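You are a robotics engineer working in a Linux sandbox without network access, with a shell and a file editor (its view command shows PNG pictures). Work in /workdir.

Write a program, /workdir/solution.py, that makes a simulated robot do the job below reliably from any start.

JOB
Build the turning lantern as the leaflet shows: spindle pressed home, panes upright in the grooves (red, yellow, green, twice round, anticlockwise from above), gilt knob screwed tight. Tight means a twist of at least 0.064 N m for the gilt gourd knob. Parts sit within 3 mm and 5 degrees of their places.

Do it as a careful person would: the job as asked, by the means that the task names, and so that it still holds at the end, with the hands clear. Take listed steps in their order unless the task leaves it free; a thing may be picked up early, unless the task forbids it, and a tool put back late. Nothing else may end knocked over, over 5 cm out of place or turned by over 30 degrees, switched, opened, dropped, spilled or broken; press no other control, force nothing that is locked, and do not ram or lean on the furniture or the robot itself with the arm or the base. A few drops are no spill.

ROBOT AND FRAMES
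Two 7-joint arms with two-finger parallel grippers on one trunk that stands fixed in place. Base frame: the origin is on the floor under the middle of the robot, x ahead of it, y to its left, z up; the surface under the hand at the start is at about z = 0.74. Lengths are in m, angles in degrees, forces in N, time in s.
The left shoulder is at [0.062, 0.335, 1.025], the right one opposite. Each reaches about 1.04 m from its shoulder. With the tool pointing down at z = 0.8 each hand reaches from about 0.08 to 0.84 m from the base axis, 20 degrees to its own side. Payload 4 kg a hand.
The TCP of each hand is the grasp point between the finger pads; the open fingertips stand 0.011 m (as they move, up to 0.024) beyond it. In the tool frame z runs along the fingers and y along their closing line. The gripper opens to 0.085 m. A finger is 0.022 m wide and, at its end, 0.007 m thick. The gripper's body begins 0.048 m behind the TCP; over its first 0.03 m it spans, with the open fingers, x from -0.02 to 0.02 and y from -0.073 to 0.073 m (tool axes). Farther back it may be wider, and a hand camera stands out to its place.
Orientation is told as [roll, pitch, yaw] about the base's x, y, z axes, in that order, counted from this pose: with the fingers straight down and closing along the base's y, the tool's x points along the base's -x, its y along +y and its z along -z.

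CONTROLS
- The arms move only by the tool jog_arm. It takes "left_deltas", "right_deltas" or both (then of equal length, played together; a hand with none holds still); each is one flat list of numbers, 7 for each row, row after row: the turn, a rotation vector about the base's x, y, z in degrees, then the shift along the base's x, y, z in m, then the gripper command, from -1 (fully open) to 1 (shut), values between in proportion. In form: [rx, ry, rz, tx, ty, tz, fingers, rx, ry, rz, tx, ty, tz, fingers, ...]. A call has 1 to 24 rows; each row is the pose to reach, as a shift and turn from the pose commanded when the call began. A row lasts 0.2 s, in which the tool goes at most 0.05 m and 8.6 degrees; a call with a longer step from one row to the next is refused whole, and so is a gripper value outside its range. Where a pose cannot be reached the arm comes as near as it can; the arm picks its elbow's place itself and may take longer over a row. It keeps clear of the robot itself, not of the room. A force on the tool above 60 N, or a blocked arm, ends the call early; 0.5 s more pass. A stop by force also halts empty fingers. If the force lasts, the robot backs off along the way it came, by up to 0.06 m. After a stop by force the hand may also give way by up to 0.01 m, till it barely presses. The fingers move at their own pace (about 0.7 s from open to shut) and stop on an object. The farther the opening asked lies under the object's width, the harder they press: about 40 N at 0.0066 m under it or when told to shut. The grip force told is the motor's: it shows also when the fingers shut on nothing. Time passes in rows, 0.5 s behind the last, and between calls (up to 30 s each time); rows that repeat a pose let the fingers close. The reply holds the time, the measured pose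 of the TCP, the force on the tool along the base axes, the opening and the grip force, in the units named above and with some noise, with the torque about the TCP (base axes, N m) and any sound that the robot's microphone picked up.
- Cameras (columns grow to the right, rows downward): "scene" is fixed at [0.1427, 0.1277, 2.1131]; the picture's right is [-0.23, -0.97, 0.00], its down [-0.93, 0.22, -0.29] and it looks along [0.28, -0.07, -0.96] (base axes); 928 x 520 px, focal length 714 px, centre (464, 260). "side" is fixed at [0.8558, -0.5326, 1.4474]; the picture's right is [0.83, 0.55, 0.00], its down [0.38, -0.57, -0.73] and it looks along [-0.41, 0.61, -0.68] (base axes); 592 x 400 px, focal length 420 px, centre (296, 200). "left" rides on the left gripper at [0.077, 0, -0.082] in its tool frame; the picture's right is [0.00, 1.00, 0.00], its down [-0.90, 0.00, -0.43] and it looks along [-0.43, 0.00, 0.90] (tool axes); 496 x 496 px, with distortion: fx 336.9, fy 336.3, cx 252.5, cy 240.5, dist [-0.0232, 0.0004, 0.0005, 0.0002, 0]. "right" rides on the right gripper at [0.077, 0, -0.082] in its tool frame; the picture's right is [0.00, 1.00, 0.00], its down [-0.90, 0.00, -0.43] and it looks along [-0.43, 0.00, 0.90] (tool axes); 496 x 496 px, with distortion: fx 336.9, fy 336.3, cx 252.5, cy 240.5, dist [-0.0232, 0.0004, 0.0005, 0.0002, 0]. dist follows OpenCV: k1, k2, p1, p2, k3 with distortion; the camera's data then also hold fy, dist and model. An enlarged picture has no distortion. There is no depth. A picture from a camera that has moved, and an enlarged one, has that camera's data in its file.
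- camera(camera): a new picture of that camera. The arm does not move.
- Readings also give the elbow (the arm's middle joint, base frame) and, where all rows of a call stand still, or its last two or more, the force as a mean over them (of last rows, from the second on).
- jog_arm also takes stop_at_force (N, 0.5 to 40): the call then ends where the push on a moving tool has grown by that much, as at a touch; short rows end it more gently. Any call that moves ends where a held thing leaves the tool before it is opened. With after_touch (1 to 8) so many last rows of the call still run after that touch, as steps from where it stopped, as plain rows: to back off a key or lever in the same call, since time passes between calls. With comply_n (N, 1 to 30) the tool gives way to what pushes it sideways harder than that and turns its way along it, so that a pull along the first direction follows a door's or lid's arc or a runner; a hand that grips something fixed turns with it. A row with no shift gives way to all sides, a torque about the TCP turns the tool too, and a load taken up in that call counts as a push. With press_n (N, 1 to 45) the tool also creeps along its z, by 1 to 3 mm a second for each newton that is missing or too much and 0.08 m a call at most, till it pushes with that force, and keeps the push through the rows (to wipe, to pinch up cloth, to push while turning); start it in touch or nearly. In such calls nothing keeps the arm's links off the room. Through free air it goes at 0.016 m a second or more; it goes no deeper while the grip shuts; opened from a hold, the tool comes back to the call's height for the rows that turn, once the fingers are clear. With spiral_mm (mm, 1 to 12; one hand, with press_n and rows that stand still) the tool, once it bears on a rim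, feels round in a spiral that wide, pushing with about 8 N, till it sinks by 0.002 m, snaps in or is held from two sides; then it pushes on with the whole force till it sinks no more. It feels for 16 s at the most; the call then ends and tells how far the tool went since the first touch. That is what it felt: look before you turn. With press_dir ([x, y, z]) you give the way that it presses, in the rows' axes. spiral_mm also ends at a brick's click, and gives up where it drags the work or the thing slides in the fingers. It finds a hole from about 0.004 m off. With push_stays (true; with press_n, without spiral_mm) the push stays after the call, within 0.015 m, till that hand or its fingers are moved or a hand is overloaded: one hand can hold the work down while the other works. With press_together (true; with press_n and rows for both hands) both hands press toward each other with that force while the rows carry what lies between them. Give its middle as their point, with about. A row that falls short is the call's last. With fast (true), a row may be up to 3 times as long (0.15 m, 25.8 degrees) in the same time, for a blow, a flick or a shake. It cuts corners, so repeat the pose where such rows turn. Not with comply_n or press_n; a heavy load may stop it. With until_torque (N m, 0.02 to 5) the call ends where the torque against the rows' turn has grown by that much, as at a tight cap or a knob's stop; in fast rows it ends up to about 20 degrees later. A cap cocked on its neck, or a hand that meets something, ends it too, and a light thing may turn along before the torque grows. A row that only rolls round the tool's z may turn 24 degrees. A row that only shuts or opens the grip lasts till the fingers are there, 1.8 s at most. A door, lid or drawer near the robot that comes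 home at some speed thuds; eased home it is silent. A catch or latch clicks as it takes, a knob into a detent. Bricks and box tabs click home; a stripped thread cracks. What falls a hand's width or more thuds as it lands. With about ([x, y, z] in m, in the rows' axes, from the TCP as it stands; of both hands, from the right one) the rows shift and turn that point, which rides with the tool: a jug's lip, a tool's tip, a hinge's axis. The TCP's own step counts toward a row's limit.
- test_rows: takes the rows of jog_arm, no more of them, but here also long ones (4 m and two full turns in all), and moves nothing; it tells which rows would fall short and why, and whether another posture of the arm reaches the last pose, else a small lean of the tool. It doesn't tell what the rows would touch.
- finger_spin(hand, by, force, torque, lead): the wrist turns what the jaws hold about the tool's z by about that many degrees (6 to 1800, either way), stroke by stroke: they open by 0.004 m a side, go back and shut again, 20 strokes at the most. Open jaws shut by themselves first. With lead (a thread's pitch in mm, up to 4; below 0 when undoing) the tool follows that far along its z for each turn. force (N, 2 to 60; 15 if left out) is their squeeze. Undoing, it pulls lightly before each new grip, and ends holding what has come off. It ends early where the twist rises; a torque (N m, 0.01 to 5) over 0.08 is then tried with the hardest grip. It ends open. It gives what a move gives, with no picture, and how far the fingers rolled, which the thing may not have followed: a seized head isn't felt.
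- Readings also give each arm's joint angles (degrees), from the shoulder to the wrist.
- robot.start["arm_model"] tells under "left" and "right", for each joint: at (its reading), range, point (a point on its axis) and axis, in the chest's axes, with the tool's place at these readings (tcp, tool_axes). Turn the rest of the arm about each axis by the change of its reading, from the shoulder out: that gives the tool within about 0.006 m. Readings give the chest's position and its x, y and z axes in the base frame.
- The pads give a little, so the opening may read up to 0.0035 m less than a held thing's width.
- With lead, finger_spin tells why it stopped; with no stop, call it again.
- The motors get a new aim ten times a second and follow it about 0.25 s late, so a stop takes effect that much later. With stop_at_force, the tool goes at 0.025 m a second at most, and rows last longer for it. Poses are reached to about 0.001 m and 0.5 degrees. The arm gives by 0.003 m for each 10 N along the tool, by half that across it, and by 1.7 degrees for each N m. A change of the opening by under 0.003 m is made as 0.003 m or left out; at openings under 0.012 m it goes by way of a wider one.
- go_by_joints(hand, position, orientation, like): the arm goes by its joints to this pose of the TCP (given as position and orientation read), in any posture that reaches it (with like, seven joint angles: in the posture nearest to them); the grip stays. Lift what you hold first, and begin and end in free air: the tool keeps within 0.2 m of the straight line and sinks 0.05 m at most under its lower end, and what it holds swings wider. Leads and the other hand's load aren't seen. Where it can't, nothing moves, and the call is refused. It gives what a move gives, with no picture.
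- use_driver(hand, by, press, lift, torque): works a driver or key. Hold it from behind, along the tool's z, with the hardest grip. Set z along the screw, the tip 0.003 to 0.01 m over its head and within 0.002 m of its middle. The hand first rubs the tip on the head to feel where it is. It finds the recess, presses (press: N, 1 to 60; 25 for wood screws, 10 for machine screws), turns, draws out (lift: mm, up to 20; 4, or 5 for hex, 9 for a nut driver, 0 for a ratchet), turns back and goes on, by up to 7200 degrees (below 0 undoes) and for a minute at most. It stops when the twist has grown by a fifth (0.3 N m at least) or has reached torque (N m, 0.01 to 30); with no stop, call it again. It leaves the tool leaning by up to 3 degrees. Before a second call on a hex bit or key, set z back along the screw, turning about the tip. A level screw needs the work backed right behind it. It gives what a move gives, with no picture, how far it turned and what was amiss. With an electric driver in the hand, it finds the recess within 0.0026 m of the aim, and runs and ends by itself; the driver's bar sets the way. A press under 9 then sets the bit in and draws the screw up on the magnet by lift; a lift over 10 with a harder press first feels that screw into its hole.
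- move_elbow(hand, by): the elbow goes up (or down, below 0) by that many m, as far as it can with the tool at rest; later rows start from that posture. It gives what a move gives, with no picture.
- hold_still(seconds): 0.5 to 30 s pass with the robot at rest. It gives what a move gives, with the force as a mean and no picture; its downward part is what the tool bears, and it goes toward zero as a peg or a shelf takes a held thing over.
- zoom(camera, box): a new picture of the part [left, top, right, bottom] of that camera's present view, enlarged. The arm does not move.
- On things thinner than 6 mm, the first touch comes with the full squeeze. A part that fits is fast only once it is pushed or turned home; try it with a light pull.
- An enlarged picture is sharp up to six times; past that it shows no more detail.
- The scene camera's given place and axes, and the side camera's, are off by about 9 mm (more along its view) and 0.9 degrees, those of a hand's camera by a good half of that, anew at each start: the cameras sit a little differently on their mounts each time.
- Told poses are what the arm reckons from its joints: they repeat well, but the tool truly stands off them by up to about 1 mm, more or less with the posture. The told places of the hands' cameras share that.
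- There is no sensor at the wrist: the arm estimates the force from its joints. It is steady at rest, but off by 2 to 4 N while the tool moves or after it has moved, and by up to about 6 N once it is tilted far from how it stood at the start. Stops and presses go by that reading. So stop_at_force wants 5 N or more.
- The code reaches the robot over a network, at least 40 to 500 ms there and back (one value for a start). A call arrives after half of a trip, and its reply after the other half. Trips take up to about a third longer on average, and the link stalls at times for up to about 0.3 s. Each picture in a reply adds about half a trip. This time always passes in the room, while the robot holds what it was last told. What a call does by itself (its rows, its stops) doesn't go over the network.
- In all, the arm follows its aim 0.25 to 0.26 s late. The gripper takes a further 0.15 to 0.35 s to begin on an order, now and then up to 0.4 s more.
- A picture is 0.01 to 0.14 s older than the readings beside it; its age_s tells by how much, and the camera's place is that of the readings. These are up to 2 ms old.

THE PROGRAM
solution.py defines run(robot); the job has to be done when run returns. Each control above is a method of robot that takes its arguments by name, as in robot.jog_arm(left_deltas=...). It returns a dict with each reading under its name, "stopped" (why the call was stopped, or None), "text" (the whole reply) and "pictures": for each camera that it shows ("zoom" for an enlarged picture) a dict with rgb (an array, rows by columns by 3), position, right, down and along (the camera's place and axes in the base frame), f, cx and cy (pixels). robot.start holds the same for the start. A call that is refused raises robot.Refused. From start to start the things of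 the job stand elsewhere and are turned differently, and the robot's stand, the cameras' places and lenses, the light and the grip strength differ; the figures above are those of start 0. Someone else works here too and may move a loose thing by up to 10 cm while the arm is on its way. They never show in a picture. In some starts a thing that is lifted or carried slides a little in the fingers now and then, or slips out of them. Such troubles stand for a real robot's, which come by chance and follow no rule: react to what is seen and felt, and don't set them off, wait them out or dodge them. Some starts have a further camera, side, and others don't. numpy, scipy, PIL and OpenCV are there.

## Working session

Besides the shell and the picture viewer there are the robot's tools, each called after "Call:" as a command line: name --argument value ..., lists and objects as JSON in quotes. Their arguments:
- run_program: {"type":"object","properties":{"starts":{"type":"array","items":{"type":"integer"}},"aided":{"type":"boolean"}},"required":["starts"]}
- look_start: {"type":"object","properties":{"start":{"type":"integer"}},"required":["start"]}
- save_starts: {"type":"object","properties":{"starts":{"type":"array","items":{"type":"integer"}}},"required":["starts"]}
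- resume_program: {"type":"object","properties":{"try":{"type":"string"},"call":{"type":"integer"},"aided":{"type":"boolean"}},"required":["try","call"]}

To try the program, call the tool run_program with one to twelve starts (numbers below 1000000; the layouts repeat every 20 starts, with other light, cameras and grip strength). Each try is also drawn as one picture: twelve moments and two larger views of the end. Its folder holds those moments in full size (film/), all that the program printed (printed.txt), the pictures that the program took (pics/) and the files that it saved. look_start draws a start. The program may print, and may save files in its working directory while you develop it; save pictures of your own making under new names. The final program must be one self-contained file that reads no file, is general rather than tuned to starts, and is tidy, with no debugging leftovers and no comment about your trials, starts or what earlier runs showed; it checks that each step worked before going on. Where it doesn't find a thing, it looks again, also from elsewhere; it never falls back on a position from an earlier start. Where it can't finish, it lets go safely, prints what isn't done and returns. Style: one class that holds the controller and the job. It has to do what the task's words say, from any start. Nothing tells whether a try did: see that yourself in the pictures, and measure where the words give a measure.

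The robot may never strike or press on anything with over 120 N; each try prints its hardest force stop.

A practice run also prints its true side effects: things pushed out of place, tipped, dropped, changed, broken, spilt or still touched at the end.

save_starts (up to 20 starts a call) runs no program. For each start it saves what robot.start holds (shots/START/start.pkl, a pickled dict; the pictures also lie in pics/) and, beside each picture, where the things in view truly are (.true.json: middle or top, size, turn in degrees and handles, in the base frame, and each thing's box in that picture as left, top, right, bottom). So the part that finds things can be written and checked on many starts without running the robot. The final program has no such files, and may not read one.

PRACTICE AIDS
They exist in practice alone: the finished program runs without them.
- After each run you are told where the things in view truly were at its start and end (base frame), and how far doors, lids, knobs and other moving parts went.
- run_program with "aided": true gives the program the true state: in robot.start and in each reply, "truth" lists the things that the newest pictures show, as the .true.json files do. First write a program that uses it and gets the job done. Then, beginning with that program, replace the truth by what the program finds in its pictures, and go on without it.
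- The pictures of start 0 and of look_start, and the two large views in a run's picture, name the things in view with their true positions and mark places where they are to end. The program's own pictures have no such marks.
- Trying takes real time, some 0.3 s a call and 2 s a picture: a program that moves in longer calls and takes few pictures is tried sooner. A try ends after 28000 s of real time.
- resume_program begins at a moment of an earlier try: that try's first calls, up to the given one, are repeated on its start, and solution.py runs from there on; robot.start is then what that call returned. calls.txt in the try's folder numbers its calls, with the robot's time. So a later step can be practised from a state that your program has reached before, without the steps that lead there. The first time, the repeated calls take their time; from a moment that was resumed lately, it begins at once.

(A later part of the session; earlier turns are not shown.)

View /workdir/v/a.png

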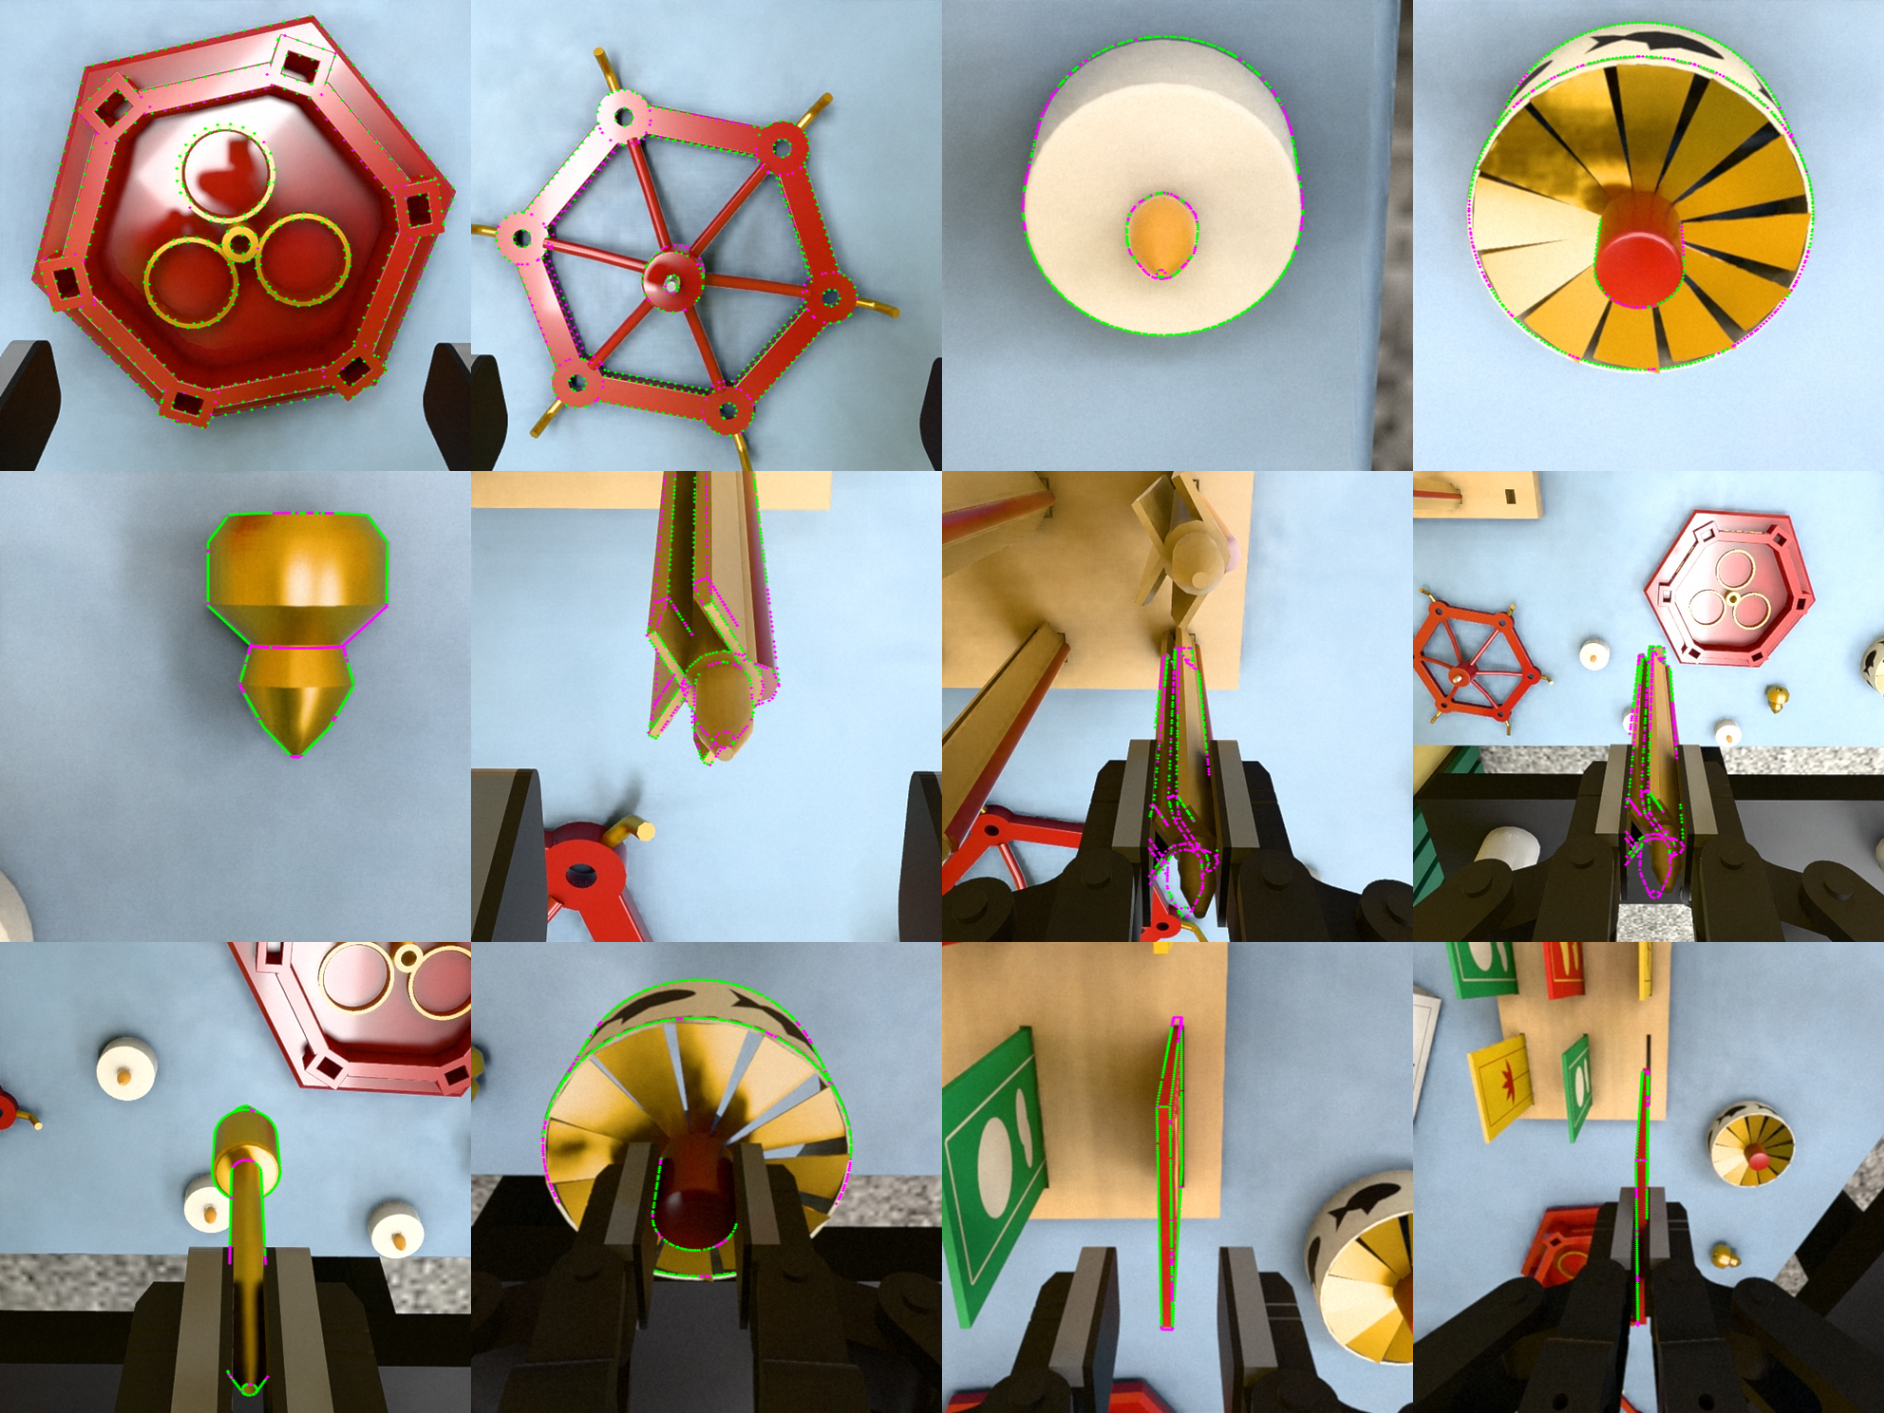

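```bash
cd /workdir; ls; ls src; cat src/a_geometry.py
```

```text
cal1.py
cal2.py
dev.py
lib0.py
m0_cam.npy
m0_tcp.npy
m0_tcpp.npy
m0_tcpr.npy
m0r_cam.npy
m0r_tcp.npy
ml.npy
mont.py
mr.npy
pics
runs
shots
solution.py
src
start0
t1.py
v
vt.py
a_geometry.py
"""Builds the turning lantern with two arms.

Every part has a small model of convex pieces. Colour maps tell roughly where a part is; the
model's edges are then fitted to enlarged hand-camera pictures: on the table, in the fingers
and in the lantern. Lengths are in m (the models' in mm), angles in degrees. A hand's frame has
its origin at the TCP, z up along the fingers, y along their closing line and the camera at -x.
"""
from types import SimpleNamespace as Record

import cv2
import numpy as np
from scipy.ndimage import map_coordinates
from scipy.optimize import least_squares
from scipy.spatial import ConvexHull
from scipy.spatial.transform import Rotation

MM = 1e-3
UP = np.array([0.0, 0.0, 1.0])


# ---------------------------------------------------------------- poses

def pose(xyz=(0, 0, 0), rpy=(0, 0, 0)):
    """A 4 x 4 pose from a position and [roll, pitch, yaw]."""
    frame = np.eye(4)
    frame[:3, :3] = Rotation.from_euler("xyz", rpy, degrees=True).as_matrix()
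    frame[:3, 3] = xyz
    return frame


def shift(x=0.0, y=0.0, z=0.0):
    return pose((x, y, z))


def spin(yaw):
    return pose(rpy=(0, 0, yaw))


def twist(step):
    """Poses from rows of [shift, rotation vector in degrees]."""
    step = np.asarray(step, float)
    frames = np.zeros(step.shape[:-1] + (4, 4))
    frames[..., :3, :3] = Rotation.from_rotvec(step[..., 3:], degrees=True).as_matrix()
    frames[..., :3, 3] = step[..., :3]
    frames[..., 3, 3] = 1
    return frames


def inv(frame):
    return np.linalg.inv(frame)


def apply(frame, points):
    return np.asarray(points) @ frame[:3, :3].T + frame[:3, 3]


def unit(vectors):
    return vectors / np.maximum(np.linalg.norm(vectors, axis=-1, keepdims=True), 1e-12)


def turn_of(frame):
    """The rotation vector of a pose, in degrees."""
    return Rotation.from_matrix(frame[:3, :3]).as_rotvec(degrees=True)


def yaw_of(frame):
    return np.degrees(np.arctan2(frame[1, 0] - frame[0, 1], frame[0, 0] + frame[1, 1]))


def lean_of(frame):
    return np.degrees(np.arccos(np.clip(frame[2, 2], -1, 1)))


def level(frame):
    return pose(frame[:3, 3], (0, 0, yaw_of(frame)))


def wrap(angle, period=360.0):
    return (angle + period / 2) % period - period / 2


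def apart(a, b):
    """The distance of two poses, seen from above."""
    return float(np.linalg.norm(a[:2, 3] - b[:2, 3]))


# ---------------------------------------------------------------- models of the parts

def block(x, y, z, turn=0.0):
    return apply(spin(turn), [(i, j, k) for i in x for j in y for k in z])


def lathe(profile, sides=32, at=(0, 0), turn=0.0):
    """The corners of a round piece from its (radius, height) profile."""
    angles = np.radians(turn + np.arange(sides) * 360 / sides)
    return np.array([(at[0] + r * np.cos(a), at[1] + r * np.sin(a), z)
                     for r, z in profile for a in angles])


def model(pieces, loops=(), covers=()):
    """A model from convex pieces, closed lines on upward faces, and pieces that only hide."""
    planes, edges = [], []
    for index, corners in enumerate(list(pieces) + list(covers)):
        corners = np.asarray(corners, float) * MM
        hull = ConvexHull(corners)
        planes.append(np.unique(hull.equations.round(7), axis=0))
        if index >= len(pieces):
            continue
        for face, others in enumerate(hull.neighbors):
            for k, other in enumerate(others):
                a, b = hull.equations[face, :3], hull.equations[other, :3]
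                if other > face and a @ b < 0.99999:
                    edges.append([*corners[np.delete(hull.simplices[face], k)], a, b])
    for loop in loops:
        loop = np.asarray(loop, float) * MM
        edges += [[a, b, UP, -UP] for a, b in zip(loop, np.roll(loop, 1, axis=0))]
    return Record(planes=planes, edges=np.array(edges).reshape(-1, 4, 3))


def joined(parts):
    """One model from (model, pose) pairs."""
    planes, edges = [], []
    for shape, frame in parts:
        planes += [p @ inv(frame) for p in shape.planes]
        edges.append(shape.edges @ frame[:3, :3].T)
        edges[-1][:, :2] += frame[:3, 3]
    return Record(planes=planes, edges=np.concatenate(edges))


def polar(radius, angle):
    return radius * np.cos(np.radians(angle)), radius * np.sin(np.radians(angle))


def post_pieces():
    pieces = [np.vstack([block((-2.7, 2.7), (-4.7, 4.7), (0,)), block((-4, 4), (-6, 6), (2.3, 20))]),
              lathe([(5.05, 20), (5.05, 133)], 12), lathe([(3, 21), (3, 132.5)], 8, (4, 0)),
              lathe([(3.5, 133), (3.5, 139), (1.1, 145)], 16)]
    for groove in (120, -120):
        for side in (1, -1):
            wall, lip = (1.85 * side, 3.85 * side), (3.35 * side, 4.55 * side)
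            pieces.append(block((2, 10.75), wall, (20, 125), groove))
            pieces.append(np.vstack([block((2, 10.75), wall, (125,), groove),
                                     block((2, 10.75), lip, (133,), groove)]))
    return pieces


def finger_reach(opening):
    """How far the fingertips stand beyond the TCP at this opening."""
    return 0.0242 - 0.05715 * (1 - np.sqrt(1 - ((opening - 0.012) / 0.1143) ** 2))


def fingers(opening):
    """What the fingers hide, in the hand's frame."""
    half, tip = opening / 2 / MM, -finger_reach(opening) / MM
    covers = []
    for turn in (0, 180):
        covers += [block((-12, 12), (half - 0.2, half + 8.5), (tip - 1, tip + 39), turn),
                   block((-9, 9), (half + 7, half + 15), (tip + 4, tip + 45), turn),
                   block((-21, 21), (min(half, 12) - 0.5, 75), (tip + 38, 70), turn)]
    return model([], covers=covers)


CORNERS = [30 + 60 * k for k in range(6)]
RING_TOPS = [lathe([(r, 21)], 48, polar(30, a)) for a in (0, 120, 240) for r in (19.3, 21.6)]
BUSH_TOP = [lathe([(r, 30)], 24) for r in (4.3, 7.95)]
MOUTHS = [apply(spin(a), [(70.6, -6.35, 36), (79.4, -6.35, 36), (79.4, 6.35, 36), (70.6, 6.35, 36)])
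          for a in CORNERS]
WALLS = ([block((60.3, 69.5), (-30, 30), (14, 35.6), a + 30) for a in CORNERS]
         + [block((65.7, 84.4), (-11.4, 11.4), (14, 36), a) for a in CORNERS])
BUSH = lathe([(7.95, 14), (7.95, 30)], 24)
PLATE = lathe([(102, 0.5), (102, 11.5), (98.3, 14.7)], 6, turn=30)
SHAPES = {
    "base": model([PLATE] + WALLS, RING_TOPS + BUSH_TOP + MOUTHS, [BUSH]),
    "marks": model([], RING_TOPS + BUSH_TOP + MOUTHS, WALLS + [BUSH]),
    "tea light": model([lathe([(18, 0.3), (18, 17.6), (17.6, 18)], 48),
                        lathe([(3, 18), (4.5, 22), (4.3, 26), (2.5, 31.5), (0.5, 35)], 16)]),
    "spindle": model([lathe([(2.2, 0), (3, 2), (3, 13)]), lathe([(7, 13), (7, 28.5), (6.5, 29)]),
                      lathe([(3, 29), (3, 85), (1, 89)])]),
    "wheel": model([lathe([(9.5, 34), (9.5, 56), (9, 56.5)]), lathe([(40, 0.3), (40, 35)], 64)]),
    "post": model(post_pieces()),
    "pane": model([block((-32, 32), (-1.5, 1.5), (0, 108))]),
    "roof": model([block((59.3, 72.4), (-30, 30), (0.3, 7.4), a + 30) for a in CORNERS]
                  + [lathe([(12.5, 0.3), (12.5, 8.2)], 24, polar(75.06, a)) for a in CORNERS]
                  + [lathe([(12.6, 20), (12.6, 44)]), lathe([(2.9, 44), (2.9, 53), (2.2, 54)], 16)],
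                  [lathe([(4.15, 8.25)], 16, polar(75.06, a)) for a in CORNERS]),
    "knob": model([lathe([(10.5, 0), (13.5, 4), (13.5, 13.5), (7, 19.5)]),
                   lathe([(7, 19.5), (8.7, 25.5), (5, 32), (0.7, 36.5)])]),
}

# Places in the racks (the rows nearest to the robot first) and in the lantern.
POST_SLOTS = [pose((x * MM, y * MM, 6 * MM), (0, 0, -90)) for x in (-30, 30) for y in (-55, 0, 55)]
SPINDLE_SLOT = shift(0, 105 * MM, 12 * MM)
PANE_SLOTS = [pose((x * MM, y * MM, 4 * MM), (0, 0, 90)) for x in (-55, 0, 55) for y in (48, -48)]
SHAPES["post rack"] = model([block((-50.3, 50.3), (-80, 125), (0.5, 25))])
SHAPES["pane rack"] = model([block((-71.5, 71.5), (-95.5, 95.5), (0.5, 22))])
SEATS = {
    "tea light": [spin(a) @ shift(30 * MM, 0, 15 * MM) for a in (0, 120, 240)],
    "spindle": [shift(0, 0, 17 * MM)],
    "wheel": [shift(0, 0, 54 * MM)],
    "post": [spin(a) @ shift(75.06 * MM, 0, 16 * MM) for a in CORNERS],
    "pane": [spin(a + 30) @ shift(65 * MM, 0, 35.6 * MM) @ spin(90) for a in CORNERS],
    "roof": [shift(0, 0, 149 * MM)],
    "knob": [shift(0, 0, 193 * MM)],
}


# ---------------------------------------------------------------- fitting models to pictures

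def project(view, points):
    local = apply(inv(view.frame), points)
    return view.centre + view.f * local[..., :2] / np.maximum(local[..., 2:], 1e-3)


def hidden(points, eye, shape, frame):
    """Which points the pieces of a model hide from the eye."""
    back = inv(frame)
    points, eye = apply(back, points), apply(back, eye)
    length = np.linalg.norm(eye - points, axis=1)
    result = np.zeros(len(points), bool)
    for planes in shape.planes:
        start = points @ planes[:, :3].T + planes[:, 3] + 0.06 * MM
        slope = planes[:, :3] @ eye + planes[:, 3] + 0.06 * MM - start
        cut = -start / np.where(np.abs(slope) < 1e-12, 1e-12, slope)
        enter = np.where(slope <= -1e-12, cut, 0).max(axis=1, initial=0)
        leave = np.where(slope > -1e-12, cut, 1).min(axis=1, initial=1)
        result |= (leave - enter) * length > 0.2 * MM
    return result


def outline(view, shape, frame, others=(), count=500):
    """Points along the model's edges that a view shows, with their directions and weights."""
    a, b, n1, n2 = shape.edges.transpose(1, 0, 2)
    sight = apply(inv(frame), view.frame[:3, 3]) - (a + b) / 2
    front1, front2 = (n1 * sight).sum(1) > 0, (n2 * sight).sum(1) > 0
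    rim = front1 != front2
    keep = rim | (front1 & front2 & ((n1 * n2).sum(1) < 0.6))
    a, b, weight = a[keep], b[keep], np.where(rim[keep], 1.0, 0.6)
    span = np.linalg.norm(project(view, apply(frame, a)) - project(view, apply(frame, b)), axis=1)
    marks = np.concatenate([[0], np.cumsum(np.minimum(span, 1500))])
    along = np.arange(0.5, marks[-1], max(2.0, marks[-1] / (4 * count)))
    edge = np.searchsorted(marks, along) - 1
    share = (along - marks[edge]) / (marks[edge + 1] - marks[edge])
    points = a[edge] + (b - a)[edge] * share[:, None]
    world = apply(frame, points)
    pixels = project(view, world)
    size = np.array(view.rgb.shape[1::-1])
    seen = np.flatnonzero(((pixels > 3) & (pixels < size - 4)).all(1))
    for cover, place in [(shape, frame), *others, *view.covers]:
        seen = seen[~hidden(world[seen], view.frame[:3, 3], cover, place)]
    seen = seen[np.linspace(0, len(seen) - 1, min(count, len(seen))).astype(int)]
    return points[seen], unit(b - a)[edge[seen]], weight[edge[seen]]


def normals(view, frame, points, directions):
    """The pixels of edge points, and the edges' normals in the picture."""
    pixels = project(view, apply(frame, points))
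    along = unit(project(view, apply(frame, points + 1e-4 * directions)) - pixels)
    return pixels, along[:, ::-1] * (-1, 1)


def gradients(view):
    """The colour gradients of a picture, and the size of one that counts as an edge."""
    if "gradients" not in view.cache:
        smooth = cv2.GaussianBlur(np.sqrt(view.rgb.astype(np.float32) + 10) * 22, (0, 0), 0.9)
        gx, gy = cv2.Sobel(smooth, -1, 1, 0) / 8, cv2.Sobel(smooth, -1, 0, 1) / 8
        grain = np.percentile(np.sqrt((gx ** 2 + gy ** 2).sum(2)), 40)
        view.cache["gradients"] = gx, gy, 2.5 + 2 * grain
    return view.cache["gradients"]


def edge_map(view, blur):
    """Edge strength for eight directions, spread over some pixels."""
    if "edges" not in view.cache:
        gx, gy, floor = gradients(view)
        xx, xy, yy = (gx * gx).sum(2), (gx * gy).sum(2), (gy * gy).sum(2)
        angle = 0.5 * np.arctan2(2 * xy, xx - yy)
        strength = (xx + yy) / (xx + yy + floor ** 2)
        view.cache["edges"] = [(strength * np.cos(angle - k * np.pi / 8) ** 24).astype(np.float32)
                               for k in range(8)]
    radius = int(2 ** round(np.log2(np.clip(blur, 1, 32))))
    if radius not in view.cache:
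        disc = cv2.getStructuringElement(cv2.MORPH_RECT, (2 * (radius // 2) + 1,) * 2)
        view.cache[radius] = np.stack([
            cv2.GaussianBlur(cv2.dilate(cv2.blur(layer, (3, 3)), disc), (0, 0), 0.7 * radius)
            for layer in view.cache["edges"]])
    return view.cache[radius]


def nearest_edges(view, pixels, across, reach):
    """For each point, the offset and the strength of the best edge along its normal."""
    gx, gy, floor = gradients(view)
    offsets = np.arange(-reach - 1, reach + 1.01, 0.5)
    grid = (pixels[:, None] + across[:, None] * offsets[:, None]).astype(np.float32)
    sx, sy = (cv2.remap(g, grid[..., 0], grid[..., 1], cv2.INTER_CUBIC) for g in (gx, gy))
    nx, ny = across[:, 0, None, None], across[:, 1, None, None]
    power = np.linalg.norm(sx * nx + sy * ny, axis=2)
    square = power > 1.8 * np.linalg.norm(sy * nx - sx * ny, axis=2)
    before, here, after = power[:, :-2], power[:, 1:-1], power[:, 2:]
    strength = here ** 2 / (here ** 2 + floor ** 2) * (here >= before) * (here > after) * square[:, 1:-1]
    best = (strength * np.exp(-(offsets[1:-1] / reach) ** 2)).argmax(1)
    rows = np.arange(len(best))
    before, here, after = before[rows, best], here[rows, best], after[rows, best]
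    fraction = 0.5 * (before - after) / np.minimum(before - 2 * here + after, -1e-6)
    return offsets[best + 1] + 0.5 * np.clip(fraction, -1, 1), strength[rows, best]


def search(view, shape, frame, spread, axes, others):
    """A few promising steps from a guessed pose, by ever finer sampling of the edge maps."""
    points, directions, weight = outline(view, shape, frame, others, 200)
    if len(points) < 12:
        return np.zeros((1, 6))
    random = np.random.default_rng(1)
    local, toward = inv(axes) @ frame, inv(view.frame) @ axes
    points = apply(local, points)
    directions = directions @ local[:3, :3].T

    def pictured(steps, where):
        frames = toward @ twist(steps)
        seen = where @ frames[:, :3, :3].transpose(0, 2, 1) + frames[:, None, :3, 3]
        return view.centre + view.f * seen[..., :2] / np.maximum(seen[..., 2:], 1e-3)

    moved = np.linalg.norm(pictured(np.diag(spread), points) - pictured(np.zeros((1, 6)), points), axis=2)
    pixels_per_spread = np.maximum(moved.mean(1), 1e-6)
    blur = 1.0
    while np.prod(np.maximum(1, pixels_per_spread / blur)) > 700:
        blur *= 2
    steps = random.uniform(-1, 1, (2500, 6)) * spread
    steps[0] = 0
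    size = np.array(view.rgb.shape[1::-1]) - 1
    while True:
        pixels = pictured(steps, points)
        along = pictured(steps, points + 1e-4 * directions) - pixels
        bins = np.round(np.arctan2(along[..., 0], -along[..., 1]) * 8 / np.pi).astype(int) % 8
        at = np.clip(np.round(pixels), 0, size).astype(int)
        score = edge_map(view, blur)[bins, at[..., 1], at[..., 0]] @ weight / weight.sum()
        order = np.argsort(-score * (1 - 0.02 * ((steps / np.maximum(spread, 1e-9)) ** 2).mean(1)))
        picked, room = [], np.ones(len(steps), bool)
        for index in order[:600]:
            if room[index] and len(picked) < (4 if blur <= 1 else 12):
                picked.append(index)
                room &= np.abs(pixels[:, ::10] - pixels[index, ::10]).max(2).mean(1) > 1.5 * blur
        if blur <= 1:
            return steps[picked]
        jitter = np.minimum(spread, 1.3 * blur * spread / pixels_per_spread)
        steps = np.vstack([steps[picked], np.repeat(steps[picked], 1500 // len(picked), axis=0)])
        steps[len(picked):] += random.normal(0, 0.6, (len(steps) - len(picked), 6)) * jitter
        steps = np.clip(steps, -1.2 * spread, 1.2 * spread)
        blur /= 2


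def matches(view, frame, samples, reach):
    """Edge points of a model with the places, normals and weights of the edges found for them."""
    points, directions, weight = samples
    pixels, across = normals(view, frame, points, directions)
    offset, strength = nearest_edges(view, pixels, across, reach)
    return Record(points=points, pixels=pixels + across * offset[:, None], across=across,
                  weight=weight * strength, offset=offset, full=weight.sum())


def misfit(view, frame, match):
    return ((project(view, apply(frame, match.points)) - match.pixels) * match.across).sum(1)


def refine(views, shape, frame, spread, axes, others, step):
    """Draws a model onto the nearest edges; gives its pose and the share of edges that agree."""
    free, local = np.flatnonzero(spread), inv(axes) @ frame
    step, used = step.copy(), []
    for stage, reach in enumerate((3.0, 3.0, 2.5, 2.0, 2.0, 2.0)):
        place = axes @ twist(step) @ local
        if stage % 3 == 0:
            used = [(view, outline(view, shape, place, others)) for view in views]
            used = [(view, samples) for view, samples in used if len(samples[0]) >= 12]
        if not used:
            return Record(pose=place, support=0.0, step=step, shown=0)
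        found = [(view, matches(view, place, samples, reach)) for view, samples in used]

        def errors(at):
            return np.concatenate([misfit(view, axes @ twist(at) @ local, m) for view, m in found])

        error = errors(step)
        weight = np.concatenate([m.weight / m.full for _, m in found])
        support = float(weight @ np.exp(-(error / 1.5) ** 2) / len(found))
        if len(free):
            slope = np.stack([(errors(step + 1e-3 * spread * np.eye(6)[k]) - error) / 1e-3 for k in free], 1)
            weight = 150 * weight / (1 + (error / (0.4 * reach)) ** 2)
            prior = 6 * np.eye(len(free))
            step[free] -= spread[free] * np.linalg.solve(
                slope.T @ (slope * weight[:, None]) + prior,
                slope.T @ (error * weight) + prior @ (step[free] / spread[free]))
    return Record(pose=axes @ twist(step) @ local, support=support, step=step,
                  shown=sum(len(m.points) for _, m in found))


def fit(views, shape, frame, spread, axes=None, others=()):
    """Fits a model near a guessed pose.

    spread says how far it may be off along and about the given axes (its own, if there are
    none), in mm and degrees; others are the (model, pose) pairs that may hide it.
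    """
    spread = np.array(spread, float) * (MM, MM, MM, 1, 1, 1)
    axes = frame if axes is None else axes
    starts = search(views[0], shape, frame, spread, axes, others) if spread.any() else np.zeros((1, 6))
    fits = [refine(views, shape, frame, spread, axes, others, step) for step in starts]
    return max(fits, key=lambda f: f.support - 0.01 * ((f.step / np.maximum(spread, 1e-9)) ** 2).sum())
```

```bash
cd /workdir; cat src/dev.py src/t1.py 2>/dev/null || cat dev.py t1.py; cat lib0.py; cat vt.py; cat cal2.py
```

```text
import pickle,time
def draw(view,items,name=None):
    im=view.rgb[...,::-1].copy(); im=cv2.resize(im,None,fx=1,fy=1)
    for shape,frame,others in items:
        s=outline(view,shape,frame,others)
        if len(s[0])<3: continue
        m=matches(view,frame,s,2.0); px=project(view,apply(frame,s[0]))
        for p,w,o in zip(px,m.weight/s[2],m.offset):
            cv2.circle(im,(int(round(p[0]*16)),int(round(p[1]*16))),14,(0,255,0) if w>.4 and abs(o)<1.2 else (255,0,255),-1,cv2.LINE_AA,4)
    if name: cv2.imwrite(name,im)
    return im
def show(T): return '['+' '.join(f'{v:.2f}' for v in T[:3,3]*1000)+' | '+' '.join(f'{v:.2f}' for v in Rotation.from_matrix(T[:3,:3]).as_euler('xyz',degrees=True))+']'
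exec(open('src/a_geometry.py').read()); exec(open('dev.py').read())
import vt; from mont import mont
def W(run,n,h):
    v=vt.LD(run,n,h); F=np.eye(4); F[:3,:3]=v.R; F[:3,3]=v.p; H=pose(v.r[h+'_position'],v.r[h+'_orientation'])
    return Record(rgb=v.rgb,frame=F,f=v.f,centre=v.c0,cache={},covers=[(fingers(v.r[h+'_opening']),H)],hand=H)
ims=[]
def T(v,kind,guess,spread,axes=None,others=(),rel=False):
    t=time.time(); f=fit([v],SHAPES[kind],guess,spread,axes,others); print(kind,show(inv(v.hand)@f.pose if rel else f.pose),'sup %.2f'%f.support,f.shown,'t %.2f'%(time.time()-t)); ims.append(draw(v,[(SHAPES[kind],f.pose,others)]))
T(W('003','base1','left'),'base',pose((.49,.0,.74),(0,0,3)),(15,15,1,0,0,10))
T(W('003','roof0','left'),'roof',pose((.385,.335,.74),(0,0,-5)),(15,15,1,0,0,10))
T(W('004','tea0','right'),'tea light',pose((.295,-.005,.74)),(8,8,0,0,0,0))
T(W('004','wheel0','right'),'wheel',pose((.39,-.21,.74)),(10,10,0,0,0,0))
g=pose((.36,-.066,.7535),(0,-90,5)); T(W('004','knob2','right'),'knob',g,(8,8,0,0,0,20),level(shift(.345,-.067,.7535)))
T(W('004','pre','left'),'post',pose((.582,.246,.746),(0,0,-88)),(4,4,.5,1,1,5),pose((.582,.246,.87)))
v=W('004','grip','left'); T(v,'post',pose((.582,.246,.748),(0,0,-90)),(4,1.5,4,1.5,4,3),v.hand,rel=True)
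v=W('004','held1','left'); T(v,'post',v.hand@pose((0,-.002,-.126),(0,0,90)),(4,1.5,4,1.5,4,3),v.hand,rel=True)
v=W('007','sp_held','left'); T(v,'spindle',v.hand@pose((0,0,-.092)),(4,1,4,1,4,0),v.hand,rel=True)
v=W('007','wh_held','right'); T(v,'wheel',v.hand@pose((0,0,-.063)),(4,1,4,1,4,0),v.hand,rel=True)
v=W('007','pa_pre','right'); T(v,'pane',pose((.52,-.246,.744),(0,0,112)),(4,4,.5,3,.5,4))
v=W('007','pa_held','right'); T(v,'pane',v.hand@pose((0,0,-.108)),(4,1,4,1,4,1),v.hand,rel=True)
mont(ims,4,'v/a.png',.95)
import numpy as np, cv2, json, pickle, time
from scipy.spatial.transform import Rotation as Rot
R0=np.diag([-1.,1.,-1.])
def rot(rpy): return Rot.from_euler('xyz',rpy,degrees=True).as_matrix()@R0
class Arm:
    def __init__(s,robot):
        s.r=robot; s.last=robot.start; s.grip={'left':-1,'right':-1}; s.n=0; s.cam=dict(robot.start.get('pictures',{}))
        s.yaw={h:s.last[h+'_orientation'][2] for h in s.grip}
        for h in s.grip:
            if s.yaw[h]<-60: s.yaw[h]+=360
    def pose(s,h): return np.array(s.last[h+'_position']),rot(s.last[h+'_orientation'])
    def call(s,name,**k):
        r=getattr(s.r,name)(**k)
        if 'left_position' in r: s.last=r
        return r
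    def brief(s,h):
        r=s.last; return f"{r['time_s']} p{r[h+'_position']} o{r[h+'_orientation']} F{r[h+'_wrist_force']} T{r[h+'_ft_torque']} w{r[h+'_opening']} g{r[h+'_gripper_force']} j{r[h+'_joint angles']} {r['stopped']}"
    def move(s,h,p,rpy=None,grip=None,step=.04,hold=1,**k):
        if grip is not None: s.grip[h]=grip
        p0,Rc=s.pose(h); o=np.array(s.last[h+'_orientation'],float); o[2]+=360*round((s.yaw[h]-o[2])/360)
        rpy=o if rpy is None else np.array(rpy,float); p=np.array(p,float)
        n=max(1,int(np.ceil(max(np.linalg.norm(p-p0)/step,np.linalg.norm(rpy-o)/7.5))))
        way=[(p0+(p-p0)*i/n,rot(o+(rpy-o)*i/n)) for i in range(1,n+1)]; way+=way[-1:]*hold
        while way:
            part,way=way[:20],way[20:]
            pc,Rc=s.pose(h); rows=[]
            for q,R in part: rows+=list(Rot.from_matrix(R@Rc.T).as_rotvec(degrees=True))+list(q-pc)+[s.grip[h]]
            r=s.call('jog_arm',**{h+'_deltas':[float(x) for x in rows]},**k)
            if r['stopped']: break
        s.yaw[h]=rpy[2]
        print(h,s.brief(h))
        return r
    def width(s,h,w):
        s.grip[h]=1-2*w/0.085
        r=s.call('jog_arm',**{h+'_deltas':[0,0,0,0,0,0,s.grip[h]]*2}); print(h,s.brief(h)); return r
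    def aim(s,h,target,dist,rpy,off=0):
        R=rot(rpy); a=np.radians(25.5-off); along=R@np.array([-np.sin(a),0,np.cos(a)])
        return s.move(h,np.array(target)-along*dist-R@np.array([.077,0,-.082]),rpy,hold=3)
    def snap(s,h,target,size,name):
        p,R=s.pose(h); c=p+R@np.array([.077,0,-.082]); C=R@np.array([[0,1,0],[-.9026,0,-.4305],[-.4305,0,.9026]]).T
        q=C.T@(np.array(target)-c); u=252.5+337*q[0]/q[2]; v=240.5+337*q[1]/q[2]; r=min(247,max(42,337*size/2/q[2]))
        u=np.clip(u,r,496-r); v=np.clip(v,r,496-r)
        z=s.call('zoom',camera=h,box=[int(u-r),int(v-r),int(u-r)+int(2*r),int(v-r)+int(2*r)])['pictures']['zoom']
        pickle.dump((z,{k:v for k,v in s.last.items() if k not in('pictures','truth')}),open(name+'.pkl','wb'))
        cv2.imwrite(name+'.png',z['rgb'][...,::-1])
import numpy as np, cv2, pickle
from scipy.spatial.transform import Rotation as Rot
from scipy.optimize import least_squares
from scipy.ndimage import map_coordinates, gaussian_filter1d
from lib0 import rot
np.set_printoptions(suppress=True,linewidth=200,precision=4)
CN=np.array([[0,1,0],[-.9026,0,-.4305],[-.4305,0,.9026]]).T
u,_,vt_=np.linalg.svd(CN); CN=u@vt_
class V:
    def __init__(s,f,h='left',mode='cam'):
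        c,r=pickle.load(open(f,'rb')); s.c=c; s.r=r; s.rgb=c['rgb']; s.f=c['f']; s.c0=np.array([c['cx'],c['cy']])
        s.tp=np.array(r[h+'_position']); s.tR=rot(r[h+'_orientation'])
        R=np.array([c['right'],c['down'],c['along']]).T; u,_,vt=np.linalg.svd(R); R=u@vt
        s.p0=np.array(c['position']); s.R0=R
        if mode in('tcp','tcpp'): s.p0=s.tp+s.tR@np.array([.077,0,-.082])
        if mode in ('tcp','tcpr'): s.R0=s.tR@CN
        s.mount(np.zeros(6))
    def mount(s,m):
        s.p=s.p0+s.R0@m[:3]; s.R=s.R0@Rot.from_rotvec(m[3:6]).as_matrix(); return s
    def proj(s,X):
        q=(np.asarray(X)-s.p)@s.R; return s.c0+s.f*q[...,:2]/q[...,2:]
    def ray(s,uv):
        uv=np.asarray(uv,float); d=np.concatenate([(uv-s.c0)/s.f,np.ones(uv.shape[:-1]+(1,))],-1)@s.R.T
        return d/np.linalg.norm(d,axis=-1,keepdims=True)
    def onz(s,uv,z):
        d=s.ray(uv); return s.p+d*((z-s.p[2])/d[...,2:])
    def rect(s,c,z,size,n=500,yaw=0):
        g=(np.arange(n)-(n-1)/2)*size/n; a,b=np.meshgrid(g,-g); cs,sn=np.cos(np.radians(yaw)),np.sin(np.radians(yaw))
        X=np.stack([c[0]+a*cs-b*sn,c[1]+a*sn+b*cs,np.full_like(a,z)],-1); uv=s.proj(X).astype(np.float32)
        return cv2.remap(s.rgb,uv[...,0],uv[...,1],cv2.INTER_CUBIC)
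def tri(rays):
    A=sum(np.eye(3)-np.outer(d,d) for p,d in rays); b=sum((np.eye(3)-np.outer(d,d))@p for p,d in rays)
    X=np.linalg.solve(A,b); return X,[np.linalg.norm(np.cross(X-p,d)) for p,d in rays]
def edges(img,uv,n,reach,sign):
    t=np.arange(-reach,reach+.01,.5); P=uv[:,None]+n[:,None]*t[None,:,None]
    pr=map_coordinates(img,[P[...,1],P[...,0]],order=1,mode='nearest')
    g=gaussian_filter1d(pr,1.6,axis=1,order=1)*sign[:,None]; k=np.clip(g.argmax(1),1,len(t)-2); i=np.arange(len(k))
    a,b,c=g[i,k-1],g[i,k],g[i,k+1]; d=np.clip(.5*(a-c)/np.minimum(a-2*b+c,-1e-9),-1,1)
    return uv+n*(t[k]+.5*d)[:,None],b
def circ(c,r,n=48):
    a=np.arange(n)*2*np.pi/n; e=np.stack([np.cos(a),np.sin(a),0*a],1); return np.array(c)+r*e,np.stack([-e[:,1],e[:,0],0*a],1)
def grid(im,size,step,sc=1):
    im=cv2.resize(im,None,fx=sc,fy=sc,interpolation=cv2.INTER_CUBIC)[...,::-1].copy(); n=im.shape[0]; o=im.copy()
    for k in range(-int(size/2/step),int(size/2/step)+1):
        p=int(round((n-1)/2+k*step/size*n)); col=(0,255,0) if k%5==0 else (255,255,255)
        cv2.line(o,(p,0),(p,n),col,1); cv2.line(o,(0,p),(n,p),col,1)
    return cv2.addWeighted(im,.72,o,.28,0)
def LD(run,n,h): return V(f'runs/{run}_start0/{n}.pkl',h,'tcp').mount(np.load('mr.npy' if h=='right' else 'ml.npy'))
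def grads(v):
    a=cv2.GaussianBlur(v.rgb.astype(np.float32),(0,0),.7); v.gx=cv2.Sobel(a,-1,1,0)/8; v.gy=cv2.Sobel(a,-1,0,1)/8
def hough(vs,fn,A,Z,top=8):
    from scipy.ndimage import maximum_filter
    S=np.zeros((len(A),len(Z)))
    for v in vs:
        if not hasattr(v,'gx'): grads(v)
        PT=[[fn(a,z) for z in Z] for a in A]; P=np.array([[x[0] for x in r] for r in PT]); T=np.array([[x[1] for x in r] for r in PT])
        uv=v.proj(P); t=v.proj(P+1e-4*T)-uv; t/=np.linalg.norm(t,axis=-1,keepdims=True)
        g=sum((map_coordinates(v.gx[...,c],[uv[...,1],uv[...,0]],order=1)*-t[...,1]+map_coordinates(v.gy[...,c],[uv[...,1],uv[...,0]],order=1)*t[...,0])**2 for c in range(3))**.5
        S+=(g/(g+15)).mean(-1)/len(vs)
    pk=np.argwhere((S==maximum_filter(S,7))); pk=sorted(pk,key=lambda p:-S[tuple(p)])[:top]
    return ' '.join(f'({A[i]:.1f},{Z[j]:.1f}:{S[i,j]:.2f})' for i,j in pk)
def lines(c,yaw,angs,span,swap=False):
    s=np.array(span,float)
    def fn(a,z):
        P=[];T=[]
        for q in np.radians(np.array(angs)+yaw):
            e=np.array([np.cos(q),np.sin(q),0]); t=np.array([-e[1],e[0],0])
            if swap:
                for sg in(1,-1): P.append(s[:,None]*e+sg*a*t); T.append(np.tile(e,(len(s),1)))
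            else: P.append(a*e+s[:,None]*t); T.append(np.tile(t,(len(s),1)))
        return np.vstack(P)/1000+[c[0],c[1],.74+z/1000],np.vstack(T)
    return fn
def circles(cs):
    def fn(a,z):
        r=[circ([c[0],c[1],.74+z/1000],a/1000,24) for c in cs]; return np.vstack([x[0] for x in r]),np.vstack([x[1] for x in r])
    return fn
from vt import *
import sys
mode=sys.argv[1]
vs=[V(f'runs/004_start0/ring{k}.pkl','right',mode=mode) for k in range(8)]
def gold(v):
    a=v.rgb.astype(np.float32); return a[...,1]-a[...,2]*.8
# find ring centres roughly
for v in vs:
    g=gold(v); m=(g>75).astype(np.uint8); v.g=g
def model(q):
    x,y,yaw,D,ri,ro,z,bi,bo,bz=q; P=[];T=[];S=[]
    for k in range(3):
        a=yaw+k*2*np.pi/3; c=[x+D*np.cos(a),y+D*np.sin(a),z]
        for r,s in((ri,1),(ro,-1)):
            p,t=circ(c,r); P.append(p);T.append(t);S+=[s]*len(p)
    for r,s in((bi,1),(bo,-1)):
        p,t=circ([x,y,bz],r,24); P.append(p);T.append(t);S+=[s]*len(p)
    return np.vstack(P),np.vstack(T),np.array(S)
q=np.array([.482,.007,np.radians(-3),.029,.019,.021,.756,.004,.0075,.764]); 
obs=[]
for v in vs:
    P,T,S=model(q); uv=v.proj(P); best=None
    gs=cv2.GaussianBlur(v.g,(0,0),2)
    mid=v.proj(np.vstack([circ([q[0]+q[3]*np.cos(q[2]+k*2.0944),q[1]+q[3]*np.sin(q[2]+k*2.0944),q[6]],.02)[0] for k in range(3)]))
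    for du in range(-50,51,2):
        for dv in range(-50,51,2):
            s=map_coordinates(gs,[mid[:,1]+dv,mid[:,0]+du],order=0).sum()
            if best is None or s>best[0]: best=(s,du,dv)
    v.off=np.array(best[1:],float)
x=np.r_[q,np.zeros(6)]
for it,reach in enumerate((14,10,6,4,3,3)):
    obs=[]; P,T,S=model(x[:10])
    for v in vs:
        v.mount(x[10:]); uv=v.proj(P); n=v.proj(P+1e-4*np.cross(T,[0,0,1]))-uv; t=v.proj(P+1e-4*T)-uv; t/=np.linalg.norm(t,axis=1)[:,None]
        nn=np.stack([-t[:,1],t[:,0]],1); nn*=np.sign((nn*n).sum(1))[:,None]
        e,w=edges(v.g,uv+(v.off if it==0 else 0),nn,reach,S); obs.append((e,nn,w>3))
    def res(x,split=False):
        P,_,_=model(x[:10]); r=[((v.mount(x[10:]).proj(P)-e)*nn).sum(1)[ok] for v,(e,nn,ok) in zip(vs,obs)]
        return r if split else np.concatenate(r)
    x=least_squares(res,x,loss='cauchy',f_scale=max(1,reach/4),x_scale='jac').x
print(mode,'x,y',x[:2],'yaw',np.degrees(x[2]),'D ri ro z bi bo bz',x[3:10]*1000,'mount',x[10:13]*1000,np.degrees(x[13:]),'med',[round(np.median(abs(r)),2) for r in res(x,True)])
for v,(e,nn,ok) in zip(vs,obs):
    v.mount(x[10:]); f=lambda d:((v.proj(model(x[:10]+np.r_[d[0],d[1],d[3],0,0,0,d[2],0,0,d[2]])[0])-e)*nn).sum(1)[ok]
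    r=least_squares(f,np.zeros(4),loss='cauchy',x_scale='jac'); print('  ',r.x[:3]*1000,round(np.degrees(r.x[3]),3),np.median(abs(r.fun)).round(2))
np.save(f'm0r_{mode}.npy',x)
```

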